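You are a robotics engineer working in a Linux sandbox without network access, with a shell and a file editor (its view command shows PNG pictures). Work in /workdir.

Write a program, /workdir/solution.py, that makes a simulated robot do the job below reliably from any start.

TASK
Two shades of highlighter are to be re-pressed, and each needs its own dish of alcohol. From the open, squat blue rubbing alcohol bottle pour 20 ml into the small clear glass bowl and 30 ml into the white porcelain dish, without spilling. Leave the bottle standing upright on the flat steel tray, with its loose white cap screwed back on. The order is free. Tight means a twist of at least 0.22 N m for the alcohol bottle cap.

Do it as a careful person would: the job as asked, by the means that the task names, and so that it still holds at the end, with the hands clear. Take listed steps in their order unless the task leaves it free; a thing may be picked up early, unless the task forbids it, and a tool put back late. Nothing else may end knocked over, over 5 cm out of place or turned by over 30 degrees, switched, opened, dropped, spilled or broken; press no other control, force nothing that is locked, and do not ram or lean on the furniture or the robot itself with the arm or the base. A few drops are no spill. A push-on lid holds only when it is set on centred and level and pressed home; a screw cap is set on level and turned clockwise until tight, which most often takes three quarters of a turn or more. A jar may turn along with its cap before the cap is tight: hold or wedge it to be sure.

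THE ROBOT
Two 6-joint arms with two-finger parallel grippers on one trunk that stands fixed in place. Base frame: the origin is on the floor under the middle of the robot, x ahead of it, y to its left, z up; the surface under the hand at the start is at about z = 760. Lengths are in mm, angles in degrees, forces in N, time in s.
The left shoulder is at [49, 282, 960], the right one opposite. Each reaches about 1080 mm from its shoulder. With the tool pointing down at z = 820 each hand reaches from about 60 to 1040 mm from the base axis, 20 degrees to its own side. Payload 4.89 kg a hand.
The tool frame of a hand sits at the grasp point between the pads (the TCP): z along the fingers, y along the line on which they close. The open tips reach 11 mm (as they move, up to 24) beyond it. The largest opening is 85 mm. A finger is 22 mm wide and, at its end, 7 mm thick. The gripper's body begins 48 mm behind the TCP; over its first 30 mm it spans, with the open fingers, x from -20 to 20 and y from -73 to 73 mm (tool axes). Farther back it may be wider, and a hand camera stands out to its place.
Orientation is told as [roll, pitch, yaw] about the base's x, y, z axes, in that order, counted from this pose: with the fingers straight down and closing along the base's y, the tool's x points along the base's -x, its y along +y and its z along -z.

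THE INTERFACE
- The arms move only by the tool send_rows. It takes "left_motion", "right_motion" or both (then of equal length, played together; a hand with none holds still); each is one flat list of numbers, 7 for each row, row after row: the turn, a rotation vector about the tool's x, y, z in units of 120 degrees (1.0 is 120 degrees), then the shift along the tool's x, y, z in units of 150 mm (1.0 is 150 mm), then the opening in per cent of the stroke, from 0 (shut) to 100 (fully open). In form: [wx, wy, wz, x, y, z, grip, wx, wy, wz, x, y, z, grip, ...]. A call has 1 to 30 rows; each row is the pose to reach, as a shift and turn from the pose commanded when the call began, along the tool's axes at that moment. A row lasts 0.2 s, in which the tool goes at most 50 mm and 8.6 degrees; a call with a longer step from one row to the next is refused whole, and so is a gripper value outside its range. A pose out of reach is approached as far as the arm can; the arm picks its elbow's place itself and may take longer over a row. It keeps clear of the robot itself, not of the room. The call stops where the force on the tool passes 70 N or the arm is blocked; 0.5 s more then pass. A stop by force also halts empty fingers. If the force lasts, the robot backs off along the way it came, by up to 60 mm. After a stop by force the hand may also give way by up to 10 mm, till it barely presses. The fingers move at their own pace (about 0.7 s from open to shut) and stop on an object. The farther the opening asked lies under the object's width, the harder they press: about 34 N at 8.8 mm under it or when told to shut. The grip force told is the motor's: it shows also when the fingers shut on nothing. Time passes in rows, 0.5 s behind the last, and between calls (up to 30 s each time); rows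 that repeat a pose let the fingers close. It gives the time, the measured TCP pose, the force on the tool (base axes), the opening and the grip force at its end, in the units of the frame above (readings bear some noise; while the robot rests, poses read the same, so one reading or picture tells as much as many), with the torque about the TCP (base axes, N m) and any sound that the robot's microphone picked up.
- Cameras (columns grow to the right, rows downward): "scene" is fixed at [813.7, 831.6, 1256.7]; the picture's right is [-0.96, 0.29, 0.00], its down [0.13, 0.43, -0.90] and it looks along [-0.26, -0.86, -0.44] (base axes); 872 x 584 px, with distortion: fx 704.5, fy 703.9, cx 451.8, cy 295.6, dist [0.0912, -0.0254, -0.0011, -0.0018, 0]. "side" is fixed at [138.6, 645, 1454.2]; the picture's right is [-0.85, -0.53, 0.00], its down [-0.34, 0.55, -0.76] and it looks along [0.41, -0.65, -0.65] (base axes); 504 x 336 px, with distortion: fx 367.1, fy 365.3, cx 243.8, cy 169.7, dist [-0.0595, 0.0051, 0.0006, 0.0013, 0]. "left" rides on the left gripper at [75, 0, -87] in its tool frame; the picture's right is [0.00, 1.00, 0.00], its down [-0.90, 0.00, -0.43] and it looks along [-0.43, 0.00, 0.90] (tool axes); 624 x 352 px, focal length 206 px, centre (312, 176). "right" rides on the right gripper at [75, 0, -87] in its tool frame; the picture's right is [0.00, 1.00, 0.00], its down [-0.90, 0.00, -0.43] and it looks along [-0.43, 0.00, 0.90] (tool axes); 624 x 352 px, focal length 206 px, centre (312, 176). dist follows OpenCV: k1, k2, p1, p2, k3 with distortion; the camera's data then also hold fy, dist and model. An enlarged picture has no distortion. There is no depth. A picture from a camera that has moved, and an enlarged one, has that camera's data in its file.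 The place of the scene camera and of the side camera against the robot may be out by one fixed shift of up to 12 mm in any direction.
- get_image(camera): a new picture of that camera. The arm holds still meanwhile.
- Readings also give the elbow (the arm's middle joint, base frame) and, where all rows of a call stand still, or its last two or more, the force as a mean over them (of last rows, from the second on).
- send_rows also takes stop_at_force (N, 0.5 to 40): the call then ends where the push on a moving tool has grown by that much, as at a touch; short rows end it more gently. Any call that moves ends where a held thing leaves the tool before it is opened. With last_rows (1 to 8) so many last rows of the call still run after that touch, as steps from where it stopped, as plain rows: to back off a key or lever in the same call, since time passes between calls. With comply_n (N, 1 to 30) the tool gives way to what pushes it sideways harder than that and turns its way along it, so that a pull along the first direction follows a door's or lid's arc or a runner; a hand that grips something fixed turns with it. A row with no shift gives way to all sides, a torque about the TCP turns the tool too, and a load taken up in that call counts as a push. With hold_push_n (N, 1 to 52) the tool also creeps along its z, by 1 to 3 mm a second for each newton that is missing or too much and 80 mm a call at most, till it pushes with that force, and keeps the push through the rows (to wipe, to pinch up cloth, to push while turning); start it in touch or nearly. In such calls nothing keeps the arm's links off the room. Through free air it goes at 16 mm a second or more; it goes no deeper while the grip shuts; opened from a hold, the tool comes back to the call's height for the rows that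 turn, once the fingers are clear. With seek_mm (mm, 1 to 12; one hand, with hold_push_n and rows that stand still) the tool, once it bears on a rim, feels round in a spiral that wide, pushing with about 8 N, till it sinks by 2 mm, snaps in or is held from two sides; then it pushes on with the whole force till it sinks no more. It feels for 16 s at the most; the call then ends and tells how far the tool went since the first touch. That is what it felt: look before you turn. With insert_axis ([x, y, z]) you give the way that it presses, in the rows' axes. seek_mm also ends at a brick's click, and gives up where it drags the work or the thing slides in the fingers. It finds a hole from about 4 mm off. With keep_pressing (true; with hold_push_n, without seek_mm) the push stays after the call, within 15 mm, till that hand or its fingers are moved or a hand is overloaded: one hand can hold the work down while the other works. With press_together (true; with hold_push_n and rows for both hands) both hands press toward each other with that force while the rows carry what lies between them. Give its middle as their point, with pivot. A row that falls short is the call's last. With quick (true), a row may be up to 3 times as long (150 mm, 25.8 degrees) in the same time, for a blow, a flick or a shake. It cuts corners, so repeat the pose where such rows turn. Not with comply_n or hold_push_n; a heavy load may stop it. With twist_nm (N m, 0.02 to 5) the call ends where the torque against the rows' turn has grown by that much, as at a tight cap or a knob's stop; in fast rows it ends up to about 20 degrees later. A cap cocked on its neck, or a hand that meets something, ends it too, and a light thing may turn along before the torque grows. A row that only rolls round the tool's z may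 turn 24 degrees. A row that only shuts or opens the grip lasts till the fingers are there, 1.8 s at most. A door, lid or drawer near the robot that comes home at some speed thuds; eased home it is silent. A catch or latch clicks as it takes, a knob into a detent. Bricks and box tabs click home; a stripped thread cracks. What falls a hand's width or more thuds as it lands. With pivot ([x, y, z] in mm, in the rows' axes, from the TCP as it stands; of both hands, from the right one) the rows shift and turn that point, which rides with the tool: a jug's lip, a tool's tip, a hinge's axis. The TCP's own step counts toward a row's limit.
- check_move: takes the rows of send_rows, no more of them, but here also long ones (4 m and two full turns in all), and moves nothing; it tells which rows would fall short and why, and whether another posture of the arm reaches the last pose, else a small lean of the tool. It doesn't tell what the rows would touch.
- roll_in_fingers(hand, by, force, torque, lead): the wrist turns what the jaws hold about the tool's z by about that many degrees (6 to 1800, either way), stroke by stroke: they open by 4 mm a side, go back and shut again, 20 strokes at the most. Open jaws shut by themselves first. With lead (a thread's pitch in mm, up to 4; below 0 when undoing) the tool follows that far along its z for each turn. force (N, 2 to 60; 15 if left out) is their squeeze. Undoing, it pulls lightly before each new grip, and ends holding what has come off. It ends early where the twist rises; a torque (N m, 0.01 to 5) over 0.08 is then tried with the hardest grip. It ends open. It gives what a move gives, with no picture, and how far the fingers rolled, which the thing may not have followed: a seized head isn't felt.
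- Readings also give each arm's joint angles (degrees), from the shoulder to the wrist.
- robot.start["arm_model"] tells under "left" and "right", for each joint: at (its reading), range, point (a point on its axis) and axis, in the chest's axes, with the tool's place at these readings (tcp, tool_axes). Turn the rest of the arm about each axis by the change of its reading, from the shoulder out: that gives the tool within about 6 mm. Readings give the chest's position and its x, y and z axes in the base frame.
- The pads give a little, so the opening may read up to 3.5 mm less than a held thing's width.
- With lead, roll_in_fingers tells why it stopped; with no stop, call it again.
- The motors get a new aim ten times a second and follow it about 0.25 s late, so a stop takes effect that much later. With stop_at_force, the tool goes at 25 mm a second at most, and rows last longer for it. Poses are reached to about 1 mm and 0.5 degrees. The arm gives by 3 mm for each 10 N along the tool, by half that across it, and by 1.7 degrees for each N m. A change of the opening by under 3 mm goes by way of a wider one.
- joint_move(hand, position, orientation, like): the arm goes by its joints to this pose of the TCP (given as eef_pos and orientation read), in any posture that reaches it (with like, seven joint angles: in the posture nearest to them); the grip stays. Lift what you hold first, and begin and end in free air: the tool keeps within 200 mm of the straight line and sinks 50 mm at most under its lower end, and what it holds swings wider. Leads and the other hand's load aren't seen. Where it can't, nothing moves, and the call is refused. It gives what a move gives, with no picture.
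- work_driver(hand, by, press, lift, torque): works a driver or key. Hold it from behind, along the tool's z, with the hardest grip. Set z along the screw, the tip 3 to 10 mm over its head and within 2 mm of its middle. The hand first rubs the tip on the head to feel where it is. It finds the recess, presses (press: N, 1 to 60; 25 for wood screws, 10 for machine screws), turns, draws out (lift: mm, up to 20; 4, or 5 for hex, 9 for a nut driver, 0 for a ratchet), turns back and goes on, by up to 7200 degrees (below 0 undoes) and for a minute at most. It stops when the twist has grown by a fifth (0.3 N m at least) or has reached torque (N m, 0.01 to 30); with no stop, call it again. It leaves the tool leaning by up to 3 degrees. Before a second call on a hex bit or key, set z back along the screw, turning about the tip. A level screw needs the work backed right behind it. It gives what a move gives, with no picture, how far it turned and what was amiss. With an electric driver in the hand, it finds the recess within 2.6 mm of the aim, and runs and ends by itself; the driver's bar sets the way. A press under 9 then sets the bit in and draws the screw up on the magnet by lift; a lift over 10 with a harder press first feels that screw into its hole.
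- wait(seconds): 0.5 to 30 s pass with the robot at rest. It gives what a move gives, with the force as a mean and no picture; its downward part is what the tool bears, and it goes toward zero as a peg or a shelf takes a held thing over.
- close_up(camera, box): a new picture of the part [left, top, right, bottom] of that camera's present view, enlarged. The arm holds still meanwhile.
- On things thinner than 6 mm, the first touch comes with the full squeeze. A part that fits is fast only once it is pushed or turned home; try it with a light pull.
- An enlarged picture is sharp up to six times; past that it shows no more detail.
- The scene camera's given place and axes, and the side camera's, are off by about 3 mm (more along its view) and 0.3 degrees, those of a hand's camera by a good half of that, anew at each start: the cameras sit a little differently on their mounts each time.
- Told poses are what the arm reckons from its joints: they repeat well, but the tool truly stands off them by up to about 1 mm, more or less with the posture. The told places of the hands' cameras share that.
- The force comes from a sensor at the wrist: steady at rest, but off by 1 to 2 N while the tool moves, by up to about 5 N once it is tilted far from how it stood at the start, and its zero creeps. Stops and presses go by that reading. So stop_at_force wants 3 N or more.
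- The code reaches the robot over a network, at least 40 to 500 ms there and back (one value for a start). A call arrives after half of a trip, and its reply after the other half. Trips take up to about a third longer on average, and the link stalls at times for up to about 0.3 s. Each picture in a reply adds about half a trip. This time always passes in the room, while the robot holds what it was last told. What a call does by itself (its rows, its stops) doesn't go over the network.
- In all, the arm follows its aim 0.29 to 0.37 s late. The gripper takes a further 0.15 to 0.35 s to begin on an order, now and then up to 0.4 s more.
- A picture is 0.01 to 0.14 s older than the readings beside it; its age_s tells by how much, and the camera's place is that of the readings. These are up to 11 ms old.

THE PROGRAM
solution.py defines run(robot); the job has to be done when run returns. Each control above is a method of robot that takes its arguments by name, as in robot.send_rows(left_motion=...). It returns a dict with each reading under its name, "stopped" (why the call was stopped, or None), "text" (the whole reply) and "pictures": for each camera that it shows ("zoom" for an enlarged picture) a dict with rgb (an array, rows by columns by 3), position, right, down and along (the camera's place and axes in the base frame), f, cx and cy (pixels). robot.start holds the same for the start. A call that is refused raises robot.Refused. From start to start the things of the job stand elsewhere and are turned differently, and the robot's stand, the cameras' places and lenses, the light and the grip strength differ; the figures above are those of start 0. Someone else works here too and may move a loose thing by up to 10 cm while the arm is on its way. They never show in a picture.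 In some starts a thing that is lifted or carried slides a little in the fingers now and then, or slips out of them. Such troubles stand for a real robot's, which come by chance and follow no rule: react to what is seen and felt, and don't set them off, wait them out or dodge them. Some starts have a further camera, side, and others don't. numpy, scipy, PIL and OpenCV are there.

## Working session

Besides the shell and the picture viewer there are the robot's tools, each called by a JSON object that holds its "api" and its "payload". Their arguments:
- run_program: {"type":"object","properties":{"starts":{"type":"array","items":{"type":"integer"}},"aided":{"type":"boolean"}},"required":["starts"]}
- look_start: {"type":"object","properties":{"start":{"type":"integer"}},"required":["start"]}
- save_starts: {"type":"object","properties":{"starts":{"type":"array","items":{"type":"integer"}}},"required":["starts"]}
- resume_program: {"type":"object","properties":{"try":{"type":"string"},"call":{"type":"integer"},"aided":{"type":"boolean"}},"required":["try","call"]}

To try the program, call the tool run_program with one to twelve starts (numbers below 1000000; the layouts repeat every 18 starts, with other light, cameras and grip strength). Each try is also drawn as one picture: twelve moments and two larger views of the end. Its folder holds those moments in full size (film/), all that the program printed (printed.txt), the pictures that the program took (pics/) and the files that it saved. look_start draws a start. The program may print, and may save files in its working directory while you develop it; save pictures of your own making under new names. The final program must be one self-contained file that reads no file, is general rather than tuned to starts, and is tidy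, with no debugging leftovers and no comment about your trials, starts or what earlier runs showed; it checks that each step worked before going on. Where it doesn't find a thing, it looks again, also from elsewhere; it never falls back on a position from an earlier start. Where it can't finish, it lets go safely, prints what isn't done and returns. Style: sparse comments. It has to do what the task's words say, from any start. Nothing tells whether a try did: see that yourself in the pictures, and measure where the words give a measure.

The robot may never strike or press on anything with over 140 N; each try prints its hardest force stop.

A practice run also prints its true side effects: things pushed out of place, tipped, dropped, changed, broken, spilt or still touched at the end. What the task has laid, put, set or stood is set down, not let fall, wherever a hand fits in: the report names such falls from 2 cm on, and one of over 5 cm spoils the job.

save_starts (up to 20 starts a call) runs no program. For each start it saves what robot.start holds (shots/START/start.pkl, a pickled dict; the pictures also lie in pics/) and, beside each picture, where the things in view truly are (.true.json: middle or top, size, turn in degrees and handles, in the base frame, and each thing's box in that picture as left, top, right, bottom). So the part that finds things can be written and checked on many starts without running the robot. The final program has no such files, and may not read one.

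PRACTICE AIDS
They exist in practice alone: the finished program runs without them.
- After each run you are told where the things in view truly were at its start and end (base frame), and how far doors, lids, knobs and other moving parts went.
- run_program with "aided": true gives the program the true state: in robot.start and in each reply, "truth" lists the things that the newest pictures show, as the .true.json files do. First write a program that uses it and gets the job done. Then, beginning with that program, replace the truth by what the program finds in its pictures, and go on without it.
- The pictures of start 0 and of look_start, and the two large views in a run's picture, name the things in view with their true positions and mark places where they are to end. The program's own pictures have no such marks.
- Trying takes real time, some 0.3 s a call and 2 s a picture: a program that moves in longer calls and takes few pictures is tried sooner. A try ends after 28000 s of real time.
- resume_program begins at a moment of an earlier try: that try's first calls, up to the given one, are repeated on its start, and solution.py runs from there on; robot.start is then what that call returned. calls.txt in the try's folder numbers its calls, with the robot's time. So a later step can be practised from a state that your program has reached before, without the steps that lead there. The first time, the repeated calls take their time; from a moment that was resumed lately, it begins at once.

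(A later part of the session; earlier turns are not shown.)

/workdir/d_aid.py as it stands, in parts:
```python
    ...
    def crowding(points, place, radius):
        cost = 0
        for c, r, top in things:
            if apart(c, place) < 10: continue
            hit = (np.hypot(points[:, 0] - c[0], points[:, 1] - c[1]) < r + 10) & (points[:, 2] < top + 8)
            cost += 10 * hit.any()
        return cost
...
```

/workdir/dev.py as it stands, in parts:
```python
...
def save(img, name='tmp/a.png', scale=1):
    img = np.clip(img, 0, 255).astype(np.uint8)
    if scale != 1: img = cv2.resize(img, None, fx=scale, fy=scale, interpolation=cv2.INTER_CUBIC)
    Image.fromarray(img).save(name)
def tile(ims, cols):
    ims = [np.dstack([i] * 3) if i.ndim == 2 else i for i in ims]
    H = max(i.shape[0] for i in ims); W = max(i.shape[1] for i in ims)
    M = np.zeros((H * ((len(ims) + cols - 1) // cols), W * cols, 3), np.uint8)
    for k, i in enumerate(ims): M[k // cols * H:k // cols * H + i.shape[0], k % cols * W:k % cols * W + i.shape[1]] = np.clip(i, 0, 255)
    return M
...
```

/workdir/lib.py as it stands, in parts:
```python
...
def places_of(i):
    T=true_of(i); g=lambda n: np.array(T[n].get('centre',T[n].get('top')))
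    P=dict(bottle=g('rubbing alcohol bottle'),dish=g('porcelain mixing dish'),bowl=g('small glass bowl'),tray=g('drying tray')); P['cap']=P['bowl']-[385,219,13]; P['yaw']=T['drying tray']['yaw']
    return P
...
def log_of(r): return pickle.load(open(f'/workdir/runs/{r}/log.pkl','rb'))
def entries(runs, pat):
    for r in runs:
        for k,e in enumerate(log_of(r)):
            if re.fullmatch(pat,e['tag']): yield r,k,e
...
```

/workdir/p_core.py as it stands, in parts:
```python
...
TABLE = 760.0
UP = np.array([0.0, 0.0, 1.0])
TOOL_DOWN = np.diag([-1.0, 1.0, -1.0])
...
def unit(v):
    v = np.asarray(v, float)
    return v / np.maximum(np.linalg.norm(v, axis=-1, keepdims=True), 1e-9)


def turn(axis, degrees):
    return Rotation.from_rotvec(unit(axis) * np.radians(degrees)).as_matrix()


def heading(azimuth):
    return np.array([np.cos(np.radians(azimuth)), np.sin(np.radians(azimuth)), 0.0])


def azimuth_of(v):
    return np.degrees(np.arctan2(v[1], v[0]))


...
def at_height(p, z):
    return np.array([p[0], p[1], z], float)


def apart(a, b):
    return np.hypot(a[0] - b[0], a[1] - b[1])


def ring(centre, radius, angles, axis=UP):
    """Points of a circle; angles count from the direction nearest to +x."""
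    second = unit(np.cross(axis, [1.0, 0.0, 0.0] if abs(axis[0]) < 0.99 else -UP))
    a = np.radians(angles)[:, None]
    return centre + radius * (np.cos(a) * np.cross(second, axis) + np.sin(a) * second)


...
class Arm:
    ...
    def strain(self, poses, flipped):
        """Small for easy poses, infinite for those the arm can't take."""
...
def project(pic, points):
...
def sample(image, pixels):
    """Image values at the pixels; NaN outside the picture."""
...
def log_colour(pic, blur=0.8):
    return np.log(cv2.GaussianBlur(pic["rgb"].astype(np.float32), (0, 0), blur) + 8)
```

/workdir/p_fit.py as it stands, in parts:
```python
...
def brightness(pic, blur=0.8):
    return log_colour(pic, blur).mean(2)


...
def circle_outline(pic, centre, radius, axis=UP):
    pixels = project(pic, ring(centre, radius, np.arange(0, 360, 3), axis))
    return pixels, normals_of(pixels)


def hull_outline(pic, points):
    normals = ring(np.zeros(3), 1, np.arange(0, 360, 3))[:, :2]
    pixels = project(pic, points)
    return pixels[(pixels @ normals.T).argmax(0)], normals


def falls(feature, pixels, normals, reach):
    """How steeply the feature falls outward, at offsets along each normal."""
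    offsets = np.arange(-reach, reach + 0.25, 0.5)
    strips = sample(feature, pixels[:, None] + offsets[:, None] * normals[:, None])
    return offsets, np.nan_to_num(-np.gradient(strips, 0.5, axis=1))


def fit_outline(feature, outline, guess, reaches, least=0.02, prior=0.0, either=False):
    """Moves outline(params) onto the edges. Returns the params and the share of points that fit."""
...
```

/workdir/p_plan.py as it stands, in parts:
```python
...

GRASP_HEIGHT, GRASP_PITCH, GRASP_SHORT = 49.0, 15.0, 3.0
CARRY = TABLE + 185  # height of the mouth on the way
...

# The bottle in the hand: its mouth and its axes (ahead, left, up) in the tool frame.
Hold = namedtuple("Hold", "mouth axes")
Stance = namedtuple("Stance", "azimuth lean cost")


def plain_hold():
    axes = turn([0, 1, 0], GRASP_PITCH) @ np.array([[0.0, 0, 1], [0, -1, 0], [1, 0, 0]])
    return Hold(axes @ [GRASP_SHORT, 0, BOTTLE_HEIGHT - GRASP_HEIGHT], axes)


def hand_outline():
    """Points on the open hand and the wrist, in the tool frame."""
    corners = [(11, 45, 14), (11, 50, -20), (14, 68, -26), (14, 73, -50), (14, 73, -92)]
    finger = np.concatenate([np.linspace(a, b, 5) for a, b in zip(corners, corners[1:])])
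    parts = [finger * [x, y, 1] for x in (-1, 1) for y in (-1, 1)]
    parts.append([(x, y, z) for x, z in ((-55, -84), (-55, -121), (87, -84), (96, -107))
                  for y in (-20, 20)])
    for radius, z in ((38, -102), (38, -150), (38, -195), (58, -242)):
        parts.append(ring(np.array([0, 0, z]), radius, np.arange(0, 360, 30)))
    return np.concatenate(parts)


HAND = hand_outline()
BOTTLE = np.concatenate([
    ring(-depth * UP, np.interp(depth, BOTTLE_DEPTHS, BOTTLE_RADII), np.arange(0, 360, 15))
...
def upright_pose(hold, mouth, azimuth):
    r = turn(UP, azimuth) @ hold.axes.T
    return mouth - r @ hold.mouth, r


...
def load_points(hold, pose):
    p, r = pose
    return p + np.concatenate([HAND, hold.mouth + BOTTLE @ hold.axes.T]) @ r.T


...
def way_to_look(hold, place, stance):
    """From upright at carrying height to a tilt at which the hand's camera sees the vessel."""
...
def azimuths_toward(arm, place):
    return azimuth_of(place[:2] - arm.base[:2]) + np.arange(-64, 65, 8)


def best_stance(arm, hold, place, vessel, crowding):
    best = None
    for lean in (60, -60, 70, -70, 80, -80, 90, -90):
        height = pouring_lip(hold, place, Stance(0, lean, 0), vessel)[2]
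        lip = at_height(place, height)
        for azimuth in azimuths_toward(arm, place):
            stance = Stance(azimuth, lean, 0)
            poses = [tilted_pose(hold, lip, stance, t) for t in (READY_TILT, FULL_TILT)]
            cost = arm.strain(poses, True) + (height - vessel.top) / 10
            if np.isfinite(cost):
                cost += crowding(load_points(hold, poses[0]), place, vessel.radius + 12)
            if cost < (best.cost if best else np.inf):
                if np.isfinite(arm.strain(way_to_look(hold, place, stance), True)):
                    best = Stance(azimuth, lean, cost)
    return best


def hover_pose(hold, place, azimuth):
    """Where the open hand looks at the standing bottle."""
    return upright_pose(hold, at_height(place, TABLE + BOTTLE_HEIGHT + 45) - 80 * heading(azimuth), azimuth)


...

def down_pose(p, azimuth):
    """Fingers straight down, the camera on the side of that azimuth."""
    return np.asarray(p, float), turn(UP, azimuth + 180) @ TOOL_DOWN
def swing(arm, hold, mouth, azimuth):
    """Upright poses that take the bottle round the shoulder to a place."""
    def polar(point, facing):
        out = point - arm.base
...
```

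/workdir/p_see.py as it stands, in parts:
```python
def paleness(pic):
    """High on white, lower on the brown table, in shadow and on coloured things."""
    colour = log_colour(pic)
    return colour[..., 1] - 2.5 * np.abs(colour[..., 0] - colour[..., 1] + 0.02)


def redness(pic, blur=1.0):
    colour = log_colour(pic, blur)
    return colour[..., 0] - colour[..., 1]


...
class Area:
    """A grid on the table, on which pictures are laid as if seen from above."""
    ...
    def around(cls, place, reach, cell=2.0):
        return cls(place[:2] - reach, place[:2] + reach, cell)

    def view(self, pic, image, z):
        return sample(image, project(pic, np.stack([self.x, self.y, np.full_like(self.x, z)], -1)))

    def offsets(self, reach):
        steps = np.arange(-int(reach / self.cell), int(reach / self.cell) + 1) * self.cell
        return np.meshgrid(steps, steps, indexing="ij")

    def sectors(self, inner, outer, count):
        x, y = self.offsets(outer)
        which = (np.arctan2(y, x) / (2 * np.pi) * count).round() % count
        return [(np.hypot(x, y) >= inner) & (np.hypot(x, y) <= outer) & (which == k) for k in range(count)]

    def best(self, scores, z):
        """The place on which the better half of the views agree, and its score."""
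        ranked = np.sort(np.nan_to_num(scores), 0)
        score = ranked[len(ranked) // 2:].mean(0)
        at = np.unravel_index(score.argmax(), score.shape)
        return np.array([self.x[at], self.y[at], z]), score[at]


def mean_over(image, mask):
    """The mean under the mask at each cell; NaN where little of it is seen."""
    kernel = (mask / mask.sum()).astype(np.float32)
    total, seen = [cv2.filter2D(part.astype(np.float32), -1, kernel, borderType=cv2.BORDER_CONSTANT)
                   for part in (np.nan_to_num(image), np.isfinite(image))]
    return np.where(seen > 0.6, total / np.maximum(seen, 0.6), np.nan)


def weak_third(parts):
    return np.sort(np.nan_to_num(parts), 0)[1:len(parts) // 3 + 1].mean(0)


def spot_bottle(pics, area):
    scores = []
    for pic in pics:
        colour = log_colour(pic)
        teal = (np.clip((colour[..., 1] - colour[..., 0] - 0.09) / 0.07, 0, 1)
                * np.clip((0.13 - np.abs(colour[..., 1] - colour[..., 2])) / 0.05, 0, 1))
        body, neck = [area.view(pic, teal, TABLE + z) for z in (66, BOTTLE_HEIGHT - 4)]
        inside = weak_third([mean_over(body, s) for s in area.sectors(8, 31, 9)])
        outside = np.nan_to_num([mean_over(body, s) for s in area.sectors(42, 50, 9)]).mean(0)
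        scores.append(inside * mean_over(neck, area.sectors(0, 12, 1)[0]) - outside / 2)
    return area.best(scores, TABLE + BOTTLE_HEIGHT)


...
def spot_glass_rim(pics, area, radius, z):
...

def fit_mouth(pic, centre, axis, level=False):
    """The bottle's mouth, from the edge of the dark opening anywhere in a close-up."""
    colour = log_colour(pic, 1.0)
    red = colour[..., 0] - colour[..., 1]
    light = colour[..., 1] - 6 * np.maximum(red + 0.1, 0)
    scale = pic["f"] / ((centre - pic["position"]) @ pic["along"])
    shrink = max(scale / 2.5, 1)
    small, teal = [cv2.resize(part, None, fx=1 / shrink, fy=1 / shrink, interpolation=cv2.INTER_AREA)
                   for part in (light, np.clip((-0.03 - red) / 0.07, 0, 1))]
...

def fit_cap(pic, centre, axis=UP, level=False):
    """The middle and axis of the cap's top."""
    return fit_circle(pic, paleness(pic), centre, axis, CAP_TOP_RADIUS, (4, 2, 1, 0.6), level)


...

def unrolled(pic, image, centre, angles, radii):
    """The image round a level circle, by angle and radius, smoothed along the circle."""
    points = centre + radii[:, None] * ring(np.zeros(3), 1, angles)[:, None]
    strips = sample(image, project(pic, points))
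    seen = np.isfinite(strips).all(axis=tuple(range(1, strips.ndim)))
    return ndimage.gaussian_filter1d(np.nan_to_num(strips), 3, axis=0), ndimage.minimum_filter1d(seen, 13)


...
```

View /workdir/tmp/a.png

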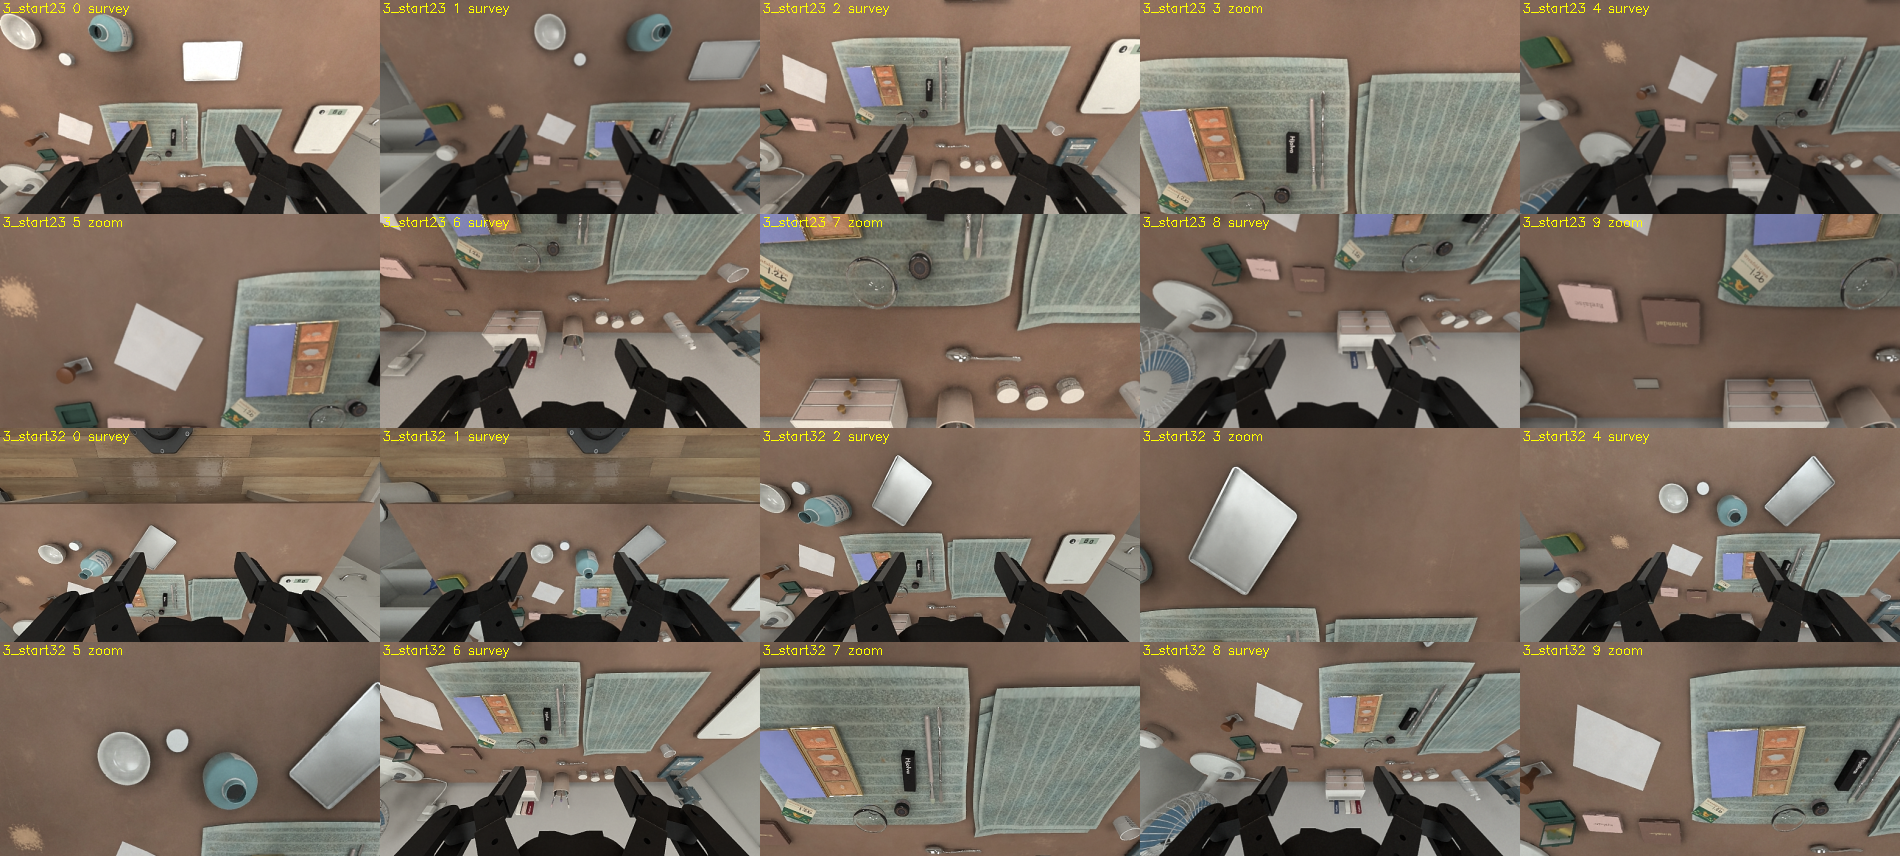

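```bash
cd /workdir && cat > tmp/t14.py <<'EOF'
import sys,glob; sys.path.insert(0,'.')
from lib import *
def crop(p): return dict(p,rgb=p['rgb'][:205])
class A2(Area):
    def best(s,scores,z):
        s.scores=np.array(scores); return None,None
def comb(S,mode):
    v=np.ma.masked_invalid(S)
    if mode=='mean': return (v.sum(0)/(v.count(0)+0.5)).filled(0)
def peaks(A,score,n):
    score=score.copy(); out=[]
    for _ in range(n):
        i=np.unravel_index(score.argmax(),score.shape); out.append((A.x[i],A.y[i],score[i])); score[np.hypot(A.x-A.x[i],A.y-A.y[i])<40]=-9
    return out
for r in sorted(glob.glob('runs/013_*')):
    r=r[5:]; L=log_of(r); pics=[crop(e['pic']) for e in L if e['tag']=='survey']; P=places_of(int(r.split('start')[1])%18)
    def name(x,y):
        for k in ('bottle','dish','cap','bowl','tray'):
            if apart((x,y),P[k])<(15 if k=='bowl' else 60): return k
        return f'({x-P["cap"][0]:.0f},{y-P["cap"][1]:.0f})'
    out=[]
    for cell,f in ((3.,lambda A: spot_bottle(pics,A)),(2.,lambda A: spot_glass_rim(pics,A,31,798))):
        A=A2((240,-620),(1140,620),cell); f(A); sc=np.sort(np.nan_to_num(A.scores),0)[-2:].mean(0)
        out.append(' '.join(f'{name(x,y)} {s:.2f}' for x,y,s in peaks(A,sc,2 if cell==3 else 4)))
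        if cell==3: 
            i=np.unravel_index(np.hypot(A.x-P['bottle'][0],A.y-P['bottle'][1]).argmin(),A.x.shape); out.append(str(A.scores[:,i[0],i[1]]))
    print(r[4:],' | '.join(out))
EOF
python3 tmp/t14.py
```

```text
start20 bottle 0.70 bottle 0.12 | [0.69 0.64 0.36 0.64  nan  nan] | (396,-134) 0.34 dish 0.29 bowl 0.27 (430,-246) 0.22
start21 bottle 0.79 bottle 0.19 | [ nan  nan 0.87 0.71  nan  nan] | dish 0.41 dish 0.34 bowl 0.33 (394,-134) 0.29
start22 bottle 0.52 bottle 0.39 | [0.72 0.12  nan  nan  nan  nan] | bowl 0.39 dish 0.34 (238,157) 0.31 (396,-129) 0.26
start23 bottle 0.53 bottle 0.06 | [0.54 0.5   nan  nan  nan  nan] | (582,436) 0.35 bowl 0.34 (604,496) 0.31 dish 0.30
start26 bottle 0.56 bottle 0.38 | [ nan  nan 0.59 0.16  nan  nan] | bowl 0.40 (236,193) 0.30 bottle 0.24 (398,-123) 0.24
start27 bottle 0.46 bottle 0.23 | [0.52 0.23  nan 0.06  nan  nan] | bowl 0.33 bottle 0.30 (580,436) 0.28 (602,496) 0.26
start28 bottle 0.66 bottle 0.29 | [0.68 0.19 0.63 0.03  nan  nan] | bowl 0.39 bottle 0.28 (236,190) 0.27 dish 0.26
start29 bottle 0.74 bottle 0.17 | [0.58 0.73 0.23 0.73  nan  nan] | (356,-536) 0.36 dish 0.32 (396,-140) 0.32 bottle 0.28
start31 bottle 0.30 cap 0.12 | [ nan 0.46  nan  nan  nan  nan] | dish 0.35 (584,437) 0.34 (604,497) 0.32 bowl 0.30
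start32 bottle 0.59 (152,517) 0.00 | [ nan  nan 0.81 0.33  nan  nan] | bowl 0.36 dish 0.30 (344,271) 0.23 (392,-123) 0.23
start33 bottle 0.43 bottle 0.27 | [ nan  nan 0.68 0.16  nan  nan] | dish 0.38 bowl 0.34 (396,-136) 0.32 (368,-218) 0.22
start35 bottle 0.49 (472,730) 0.00 | [0.62 0.33  nan  nan  nan  nan] | bowl 0.37 (406,-132) 0.33 dish 0.32 (582,432) 0.28
```

```bash
cd /workdir && mkdir -p old && cp p_*.py old/ && cat > p_things.py <<'EOF'


# ---------------------------------------------------------------- the things

# sure: the score from which a thing counts as seen. floor: the lowest the hand goes beside a vessel.
Thing = namedtuple("Thing", "name radius top sure dose floor", defaults=(None, None))
BOTTLE = Thing("bottle", radius=38.4, top=TABLE + 103, sure=0.15)
CAP = Thing("cap", radius=17.0, top=TABLE + 16, sure=0.55)
TRAY = Thing("tray", radius=102.0, top=TABLE + 9, sure=0.45)
DISH = Thing("dish", radius=39.5, top=TABLE + 31, sure=0.25, dose=30.0, floor=TABLE + 18)
BOWL = Thing("bowl", radius=31.0, top=TABLE + 39, sure=0.27, dose=20.0, floor=TABLE + 28)

BOTTLE_HEIGHT, MOUTH_RADIUS, NECK_RADIUS = 103.0, 12.6, 14.0
BOTTLE_DEPTHS = [0, 16, 18, 36, 43, 100, 103]
BOTTLE_RADII = [14, 14, 17, 34.5, 38.4, 38.4, 35]
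TRAY_SIZE, TRAY_FLOOR = np.array([170.0, 110.0]), TABLE + 1
FINGER_EDGES = np.array([[(9.3, 43.5, 10), (9.3, 48, 10)], [(6, 42.6, 10.9), (-6, 42.6, 10.9)],
                         [(-10.6, 42.6, 3), (-10.6, 42.6, -21)]])
EOF
python3 - <<'EOF'
import re
s=open('/workdir/p_plan.py').read()
s=s.replace('''GRASP_HEIGHT, GRASP_PITCH, GRASP_SHORT = 49.0, 15.0, 3.0''','''GRASP_HEIGHT, GRASP_PITCH, GRASP_SHORT = 46.0, 15.0, 2.0''')
s=s.replace('''# The bottle in the hand: its mouth and its axes (ahead, left, up) in the tool frame.
Hold = namedtuple("Hold", "mouth axes")
Stance = namedtuple("Stance", "azimuth lean cost")


def plain_hold():
    axes = turn([0, 1, 0], GRASP_PITCH) @ np.array([[0.0, 0, 1], [0, -1, 0], [1, 0, 0]])
    return Hold(axes @ [GRASP_SHORT, 0, BOTTLE_HEIGHT - GRASP_HEIGHT], axes)
''','''Stance = namedtuple("Stance", "azimuth lean cost")
NO_STANCE = Stance(0, 0, np.inf)


class Hold:
    """The bottle in the hand: its mouth and its axes (ahead, left, up) in the tool frame."""

    def __init__(self, pitch=GRASP_PITCH, mouth=None):
        self.pitch = pitch
        self.axes = turn([0, 1, 0], pitch) @ np.array([[0.0, 0, 1], [0, -1, 0], [1, 0, 0]])
        self.plain = self.axes @ [GRASP_SHORT, 0, BOTTLE_HEIGHT - GRASP_HEIGHT]
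        self.mouth = self.plain if mouth is None else mouth

    @property
    def slid(self):
        return np.linalg.norm(self.mouth - self.plain)

    def for_standing(self):
        """The same foot, but never a hand so flat that it would meet the table."""
        steeper = Hold(max(self.pitch, GRASP_PITCH - 1))
        return Hold(steeper.pitch, self.mouth + BOTTLE_HEIGHT * (steeper.axes - self.axes)[:, 2])
''')
s=s.replace('BOTTLE = np.concatenate','BOTTLE_POINTS = np.concatenate').replace('hold.mouth + BOTTLE @','hold.mouth + BOTTLE_POINTS @')
s=s.replace('''    best = None
    for lean''','''    best = NO_STANCE
    for lean''').replace('''crowding(load_points(hold, poses[0]), place, vessel.radius + 12)
            if cost < (best.cost if best else np.inf):
                if np.isfinite(arm.strain(way_to_look(hold, place, stance), True)):
                    best = Stance(azimuth, lean, cost)''','''crowding(load_points(hold, poses[0]), vessel)
            if cost < best.cost and np.isfinite(arm.strain(way_to_look(hold, place, stance), True)):
                best = Stance(azimuth, lean, cost)''')
a=s.index('def hover_pose'); b=s.index('def down_pose')
s=s[:a]+'''def hover_pose(place, azimuth, higher=0.0):
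    """Where the open hand looks at the standing bottle."""
    return upright_pose(Hold(), at_height(place, BOTTLE.top + 90 + higher) - 100 * heading(azimuth), azimuth)


def sides(arm, hold, place, crowding):
    """The stances from which to take the bottle at a place, or to leave it there."""
    for azimuth in azimuths_toward(arm, place):
        p, r = upright_pose(hold, at_height(place, BOTTLE.top), azimuth)
        back = p - 55 * heading(azimuth)
        cost = arm.strain([(p, r), (back, r), (p + (CARRY - BOTTLE.top) * UP, r),
                           hover_pose(place, azimuth), hover_pose(place, azimuth, 60)], True)
        if np.isfinite(cost):
            swept = np.concatenate([point + HAND @ r.T for point in np.linspace(p, back, 4)])
            yield Stance(azimuth, 0, cost + crowding(swept, BOTTLE))


def best_side(arm, hold, place, crowding):
    return min(sides(arm, hold, place, crowding), key=lambda side: side.cost, default=NO_STANCE)


'''+s[b:]
s=s.replace('''@ TOOL_DOWN
def swing''','''@ TOOL_DOWN


def swing''')
open('/workdir/p_plan.py','w').write(s)

s=open('/workdir/p_see.py').read()
a=s.index('    def best(self'); b=s.index('def mean_over')
s=s[:a]+'''    def peaks(self, score, z):
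        """Places and their scores, the best first."""
        while True:
            at = np.unravel_index(score.argmax(), score.shape)
            yield np.array([self.x[at], self.y[at], z]), score[at]
            score = np.where(np.hypot(self.x - self.x[at], self.y - self.y[at]) < 40, -1, score)


'''+s[b:]
a=s.index('def spot_bottle'); b=s.index('def fit_mouth')
s=s[:a]+'''def bottle_score(pic, area, thing):
    colour = log_colour(pic)
    teal = (np.clip((colour[..., 1] - colour[..., 0] - 0.09) / 0.07, 0, 1)
            * np.clip((0.13 - np.abs(colour[..., 1] - colour[..., 2])) / 0.05, 0, 1))
    body, neck = [area.view(pic, teal, thing.top - depth) for depth in (31, 4)]
    inside = weak_third([mean_over(body, s) for s in area.sectors(8, 26, 9)])
    outside = np.nan_to_num([mean_over(body, s) for s in area.sectors(44, 52, 9)]).mean(0)
    above = np.nan_to_num(mean_over(neck, area.sectors(18, 28, 1)[0]))
    return inside * mean_over(neck, area.sectors(0, 12, 1)[0]) * (1 - outside) * (1 - above / 2)


def white_disc_score(pic, area, thing):
    pale, r = area.view(pic, paleness(pic), thing.top), thing.radius
    bands = zip(area.sectors(r - 7, r - 1, 12), area.sectors(r + 2, r + 8, 12))
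    return weak_third([mean_over(pale, a) - mean_over(pale, b) for a, b in bands])


def glass_rim_score(pic, area, thing):
    dx, dy = np.gradient(area.view(pic, brightness(pic, 0.6), thing.top - 1), area.cell)
    power = dx * dx + dy * dy + 0.012 ** 2
    twice = (dx * dx - dy * dy) / power, 2 * dx * dy / power
    parts = []
    for k, sector in enumerate(area.sectors(thing.radius - 5, thing.radius + 1, 18)):
        angle = np.radians(40 * k)
        parts.append(mean_over(twice[0] * np.cos(angle) + twice[1] * np.sin(angle), sector))
    return np.sort(np.nan_to_num(parts), 0)[1:14].mean(0)


def off_table(pics, area, z):
    """From 0 on the bare brown top to 1 on other things, by most of the views."""
    views = []
    for pic in pics:
        light = brightness(pic)
        grey = np.where(light > np.median(light) - 0.7, np.clip((0.15 - redness(pic)) / 0.09, 0, 1), np.nan)
        views.append(area.view(pic, grey, z))
    return np.ma.median(np.ma.masked_invalid(views), 0).filled(np.nan)


def tray_score(pics, area):
    covered = off_table(pics, area, TRAY.top - 3)
    x, y = area.offsets(115)
    scores = []
    for yaw in range(0, 180, 5):
        u, v = np.tensordot(turn(UP, -yaw)[:2, :2], [x, y], 1)
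        beyond = np.maximum(np.abs(u) - TRAY_SIZE[0] / 2, np.abs(v) - TRAY_SIZE[1] / 2)
        which = np.floor(np.arctan2(v / TRAY_SIZE[1], u / TRAY_SIZE[0]) / np.pi * 4) % 8
        parts = [mean_over(covered, (which == k) & (np.abs(beyond + 7) < 5))
                 - mean_over(covered, (which == k) & (np.abs(beyond - 7) < 5)) for k in range(8)]
        scores.append(np.nan_to_num(parts).mean(0) * np.nan_to_num(mean_over(covered, beyond < -4)) ** 2)
    return np.max(scores, 0)


def spot(thing, pics, near=None, reach=125.0):
    """Where the pictures may show a thing, near a place or anywhere: places and scores, the best first."""
    cell = {TRAY: 4.0, BOTTLE: 3.0}.get(thing, 2.0 if near is None else 1.0)
    area = Area(*BENCH, cell) if near is None else Area.around(near, reach + thing.radius + 16, cell)
    if thing is TRAY:
        score = tray_score(pics, area)
    else:
        scorer = {BOTTLE: bottle_score, BOWL: glass_rim_score}.get(thing, white_disc_score)
        score = np.sort(np.nan_to_num([scorer(pic, area, thing) for pic in pics]), 0)[-2:].mean(0)
    if near is not None:
        score[np.hypot(area.x - near[0], area.y - near[1]) > reach] = -1
    return area.peaks(score, thing.top)


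def fit_circle(pic, feature, centre, axis, radius, reaches, level=False):
    """A circle's middle and axis from a guess, and the share of its edge that fits."""
    first = unit(np.cross(axis, pic["right"]))
    tips = np.radians([first, np.cross(first, axis)])

    def posed(q):
        return (centre + [*q, 0], axis) if level else (centre + q[:3], unit(axis + q[3:] @ tips))

    scale = pic["f"] / ((centre - pic["position"]) @ pic["along"])
    q, share = fit_outline(feature, lambda q: circle_outline(pic, posed(q)[0], radius, posed(q)[1]),
                           np.zeros(2 if level else 5), np.array(reaches) * scale + 1, least=0.01)
    return (*posed(q), share)


'''+s[b:]
a=s.index('def fit_cap'); b=s.index('def unrolled')
s=s[:a]+'''def covered_depth(pic, mouth):
    """How far below the mouth the cap hides the near side of the neck."""
    angles = azimuth_of(pic["position"] - mouth) + np.arange(-20, 21, 4)
    depths = np.arange(0, 16, 0.5)
    neck = np.array([ring(mouth - depth * UP, NECK_RADIUS, angles) for depth in depths])
    blue = (sample(redness(pic), project(pic, neck)) < -0.08).mean(1) > 0.5
    return depths[blue.argmax()] if blue.any() else depths[-1]


'''+s[b:]
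s=s.replace('def paleness','''BENCH = (240, -620), (1140, 620)


def paleness''',1)
open('/workdir/p_see.py','w').write(s)
s=open('/workdir/p_fit.py').read()
a=s.index('def hull_outline'); b=s.index('def falls')
s=s[:a]+s[b:]
open('/workdir/p_fit.py','w').write(s)
EOF
cat > tmp/t15.py <<'EOF'
import sys,glob; sys.path.insert(0,'.')
from lib import *
def crop(p): return dict(p,rgb=p['rgb'][:205])
ims=[]
for r in sorted(glob.glob('runs/013_*')):
    r=r[5:]; L=log_of(r); pics=[crop(e['pic']) for e in L if e['tag']=='survey']; P=places_of(int(r.split('start')[1])%18); out=[]
    for th in (BOTTLE,TRAY):
        g=spot(th,pics); (p,s),(p2,s2)=next(g),next(g); out.append(f'{th.name} {(p-P[th.name])[:2]} {s:.2f}/{s2:.2f}')
    print(r,out)
    A=Area(*BENCH,4.); m=np.nan_to_num(off_table(pics,A,TABLE+8),nan=.5); im=np.dstack([m*255]*3)
    t=P['cap']+[290,-225,0]; cv2.circle(im,(int((t[1]+620)/4),int((t[0]-240)/4)),9,(255,0,0),1); ims.append(im[::-1,::-1])
save(tile(ims,6))
for r,k,e in entries(['012_start1','012_start14','012_start7'],'hover|end|cap over mouth|seated|tight|hover zoom|at bottle|over cap|over cap zoom'):
    T={n:np.array(t['centre']) for n,t in e['truth'].items()}; pic=e['pic']
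    if e['tag'] in('hover','end'):
        p,s=next(spot(BOTTLE,[pic],T['bottle'])); print(r,e['tag'],(p-T['bottle'])[:2],round(s,2),end=' ')
        p,s=next(spot(TRAY,[pic],T['tray'])); print('tray',(p-T['tray'])[:2],round(s,2))
    elif e['tag'] in('hover zoom','at bottle'):
        m,ax,sh=fit_mouth(pic,at_height(T['bottle'],863)+[3,3,0],UP,True); print(r,e['tag'],(m-T['bottle'])[:2],sh)
    elif e['tag'][:4]=='over':
        p,s=next(spot(CAP,[pic],T['cap']+[5,5,0],125 if e['tag']=='over cap' else 20)); print(r,e['tag'],(p-T['cap'])[:2],round(s,2))
    else: print(r,e['tag'],covered_depth(pic,at_height(T['bottle'],T['bottle'][2]+51.5)))
EOF
python3 tmp/t15.py
```

```text
013_start20 ['bottle [ 1. -1.] 0.55/0.18', 'tray [3. 0.] 0.90/0.56']
013_start21 ['bottle [-1. -3.] 0.57/0.16', 'tray [-2.  0.] 0.87/0.59']
013_start22 ['bottle [1. 8.] 0.37/0.21', 'tray [0. 2.] 0.95/0.58']
013_start23 ['bottle [-3. -1.] 0.41/0.11', 'tray [-1.  1.] 0.95/0.55']
013_start26 ['bottle [-18.  40.] 0.53/0.32', 'tray [0. 1.] 0.94/0.54']
013_start27 ['bottle [-4. 19.] 0.37/0.18', 'tray [0. 4.] 0.91/0.54']
013_start28 ['bottle [ 3. -1.] 0.57/0.32', 'tray [3. 0.] 0.91/0.51']
013_start29 ['bottle [1. 1.] 0.65/0.18', 'tray [2. 2.] 0.80/0.54']
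013_start31 ['bottle [ 4. 25.] 0.40/0.15', 'tray [-3.  1.] 0.80/0.58']
013_start32 ['bottle [-1.  3.] 0.44/0.02', 'tray [-1.  2.] 0.90/0.56']
013_start33 ['bottle [1. 4.] 0.32/0.21', 'tray [-2. -3.] 0.92/0.52']
013_start35 ['bottle [-3.  1.] 0.37/0.07', 'tray [2. 1.] 0.93/0.56']
012_start1 hover [0.6 0.6] 0.65 tray [  -3. -123.] 0.04
012_start1 hover zoom [-1.04  0.43] 0.95
012_start1 at bottle [-0.33  0.15] 1.0
012_start1 over cap [-1.  1.] 1.24
012_start1 over cap zoom [-2.  2.] 1.28
012_start1 cap over mouth 0.0
012_start1 seated 15.5
012_start1 tight 15.5
012_start1 end [-29.4  -8.4] 0.16 tray [1. 5.] 0.59
012_start14 hover [-2.4  0.6] 0.51 tray [1. 1.] 0.95
012_start14 hover zoom [-0.78  0.29] 0.7833333333333333
012_start14 at bottle [-0.08  0.46] 0.5333333333333333
012_start14 over cap [1. 1.] 1.24
012_start14 over cap zoom [2. 1.] 1.29
012_start14 cap over mouth 3.0
012_start14 seated 3.0
012_start14 tight 3.5
012_start14 end [-11.4  -8.4] 0.48 tray [1. 1.] 0.54
012_start7 hover [ 0.6 -2.4] 0.67 tray [1. 5.] 0.8
012_start7 hover zoom [-0.26 -0.79] 0.9833333333333333
012_start7 at bottle [-0.07 -0.37] 1.0
```

View /workdir/tmp/a.png

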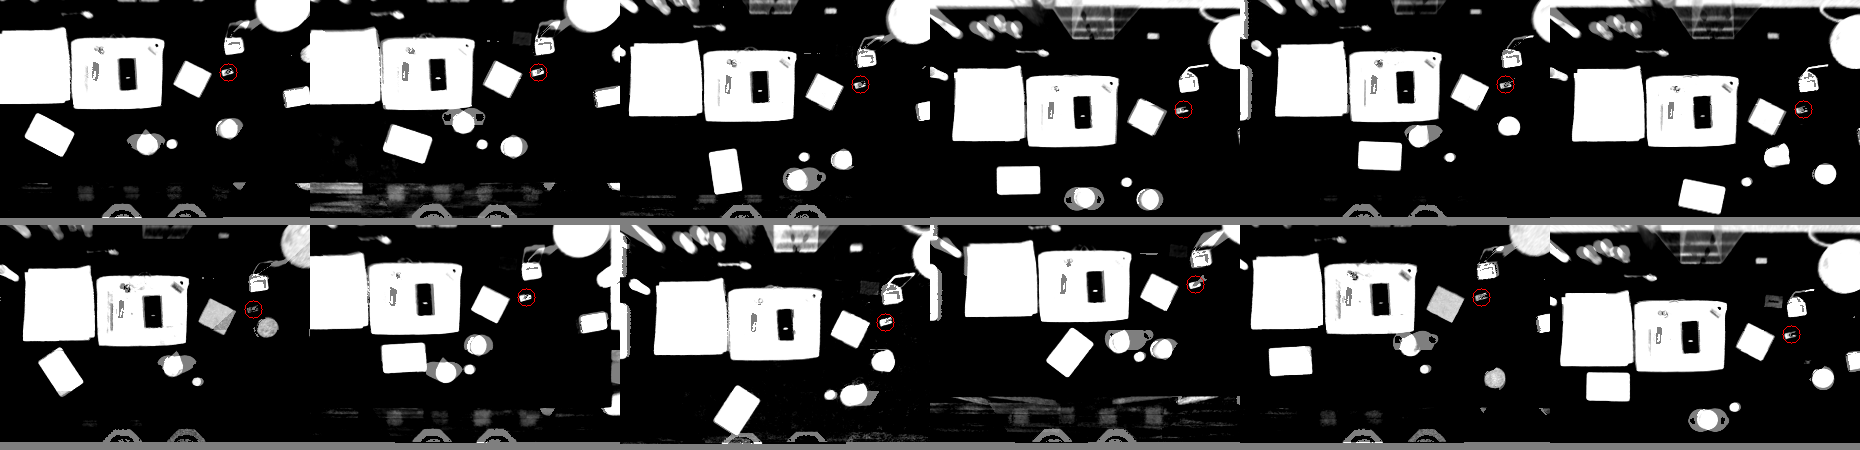

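```bash
cd /workdir && cat > tmp/t16.py <<'EOF'
import sys,glob; sys.path.insert(0,'.')
from lib import *
def at(pic,p): 
    c=log_colour(pic); px=project(dict(pic),ring(np.array(p,float),5,np.arange(0,360,40)))
    v=sample(c[:205],px[None])[0]; v=np.median(v,0); return np.array([v[0]-v[1],v[2]-v[1],v[1]])
for r in sorted(glob.glob('runs/013_*')):
    r=r[5:]; L=log_of(r); P=places_of(int(r.split('start')[1])%18)
    for arm in ('left','right'):
        es=[e for e in L if e['tag']=='survey' and e['arm']==arm]; out=[]
        for e in es:
            c=log_colour(e['pic'])[:205].reshape(-1,3); red=c[:,0]-c[:,1]; m=red>0.16
            out.append(np.array([np.median(red[m]),np.median((c[:,2]-c[:,1])[m]),np.median(c[m,1])]))
        cap=np.nanmedian([at(e['pic'],at_height(P['cap'],776)) for e in es],0)
        b=np.nanmedian([at(e['pic'],at_height(P['bottle'],835)+25*unit(at_height(e['pic']['position']-P['bottle'],0))) for e in es],0)
        print(r[9:],arm[0],*out,'cap',cap,'bottle',b)
EOF
python3 tmp/t16.py
```

```text
20 l [ 0.21 -0.15  4.78] [ 0.21 -0.14  4.79] [ 0.21 -0.14  4.55] cap [-0.   -0.01  5.42] bottle [-0.23  0.02  5.1 ]
20 r [ 0.22 -0.18  4.65] [ 0.22 -0.15  4.69] [ 0.23 -0.16  4.58] cap [ 0.01 -0.02  5.34] bottle [-0.21  0.01  4.97]
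21 l [ 0.17 -0.12  4.73] [ 0.17 -0.11  4.72] [ 0.18 -0.12  4.71] cap [-0.04  0.02  5.37] bottle [-0.27  0.05  4.98]
21 r [ 0.2  -0.17  4.8 ] [ 0.21 -0.15  4.73] [ 0.21 -0.15  4.67] cap [-0.   -0.01  5.42] bottle [-0.23  0.01  4.96]
22 l [ 0.19 -0.14  4.65] [ 0.19 -0.13  4.62] [ 0.2  -0.14  4.5 ] cap [-0.02 -0.    5.32] bottle [-0.25  0.03  4.97]
22 r [ 0.23 -0.14  4.64] [ 0.23 -0.13  4.59] [ 0.24 -0.13  4.51] cap [0.02 0.   5.31] bottle [-0.22  0.03  4.93]
23 l [ 0.23 -0.17  4.88] [ 0.23 -0.17  4.84] [ 0.23 -0.18  4.63] cap [ 0.02 -0.03  5.52] bottle [-0.21 -0.01  5.15]
23 r [ 0.2  -0.15  4.65] [ 0.2  -0.15  4.63] [ 0.21 -0.15  4.62] cap [-0.01 -0.01  5.35] bottle [-0.24  0.01  4.89]
26 l [ 0.23 -0.16  4.77] [ 0.23 -0.16  4.76] [ 0.23 -0.16  4.64] cap [ 0.01 -0.02  5.51] bottle [-0.19  0.01  5.17]
26 r [ 0.23 -0.17  4.57] [ 0.23 -0.17  4.59] [ 0.24 -0.17  4.51] cap [ 0.02 -0.03  5.31] bottle [-0.21 -0.01  4.92]
27 l [ 0.24 -0.15  4.63] [ 0.24 -0.15  4.61] [ 0.24 -0.16  4.48] cap [ 0.02 -0.02  5.22] bottle [-0.14  0.01  5.06]
27 r [ 0.23 -0.14  4.76] [ 0.23 -0.14  4.6 ] [ 0.23 -0.15  4.55] cap [ 0.01 -0.01  5.46] bottle [-0.22  0.02  5.1 ]
28 l [ 0.22 -0.17  4.61] [ 0.22 -0.16  4.56] [ 0.23 -0.17  4.44] cap [ 0.01 -0.03  5.3 ] bottle [-0.21  0.    4.96]
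28 r [ 0.28 -0.19  4.66] [ 0.28 -0.18  4.56] [ 0.29 -0.18  4.49] cap [ 0.07 -0.04  5.34] bottle [-0.16 -0.02  4.92]
29 l [ 0.2  -0.14  4.75] [ 0.21 -0.13  4.69] [ 0.21 -0.14  4.56] cap [-0.    0.    5.35] bottle [-0.23  0.03  5.07]
29 r [ 0.19 -0.14  4.7 ] [ 0.19 -0.13  4.68] [ 0.19 -0.14  4.61] cap [-0.02  0.    5.35] bottle [-0.25  0.03  5.04]
31 l [ 0.19 -0.15  4.8 ] [ 0.19 -0.15  4.65] [ 0.2  -0.16  4.61] cap [-0.03 -0.02  5.54] bottle [-0.19  0.    5.36]
31 r [ 0.17 -0.13  4.74] [ 0.17 -0.13  4.82] [ 0.18 -0.13  4.64] cap [-0.05  0.01  5.49] bottle [-0.27  0.04  5.21]
32 l [ 0.19 -0.21  4.8 ] [ 0.2  -0.16  4.73] [ 0.2  -0.16  4.73] cap [-0.01 -0.02  5.47] bottle [-0.21  0.01  5.12]
32 r [ 0.18 -0.16  4.74] [ 0.18 -0.14  4.76] [ 0.19 -0.15  4.68] cap [-0.03  0.    5.46] bottle [-0.25  0.03  5.11]
33 l [ 0.21 -0.17  4.76] [ 0.21 -0.15  4.77] [ 0.22 -0.16  4.67] cap [ 0.   -0.02  5.44] bottle [-0.23  0.    5.08]
33 r [ 0.27 -0.21  4.66] [ 0.28 -0.19  4.64] [ 0.28 -0.2   4.58] cap [ 0.07 -0.05  5.34] bottle [-0.17 -0.04  4.89]
35 l [ 0.21 -0.14  4.78] [ 0.21 -0.14  4.66] [ 0.22 -0.14  4.55] cap [-0.   -0.    5.41] bottle [-0.24  0.02  5.07]
35 r [ 0.24 -0.16  5.07] [ 0.24 -0.16  5.04] [ 0.25 -0.17  4.89] cap [ 0.   -0.    5.57] bottle [-0.18 -0.01  5.31]
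```

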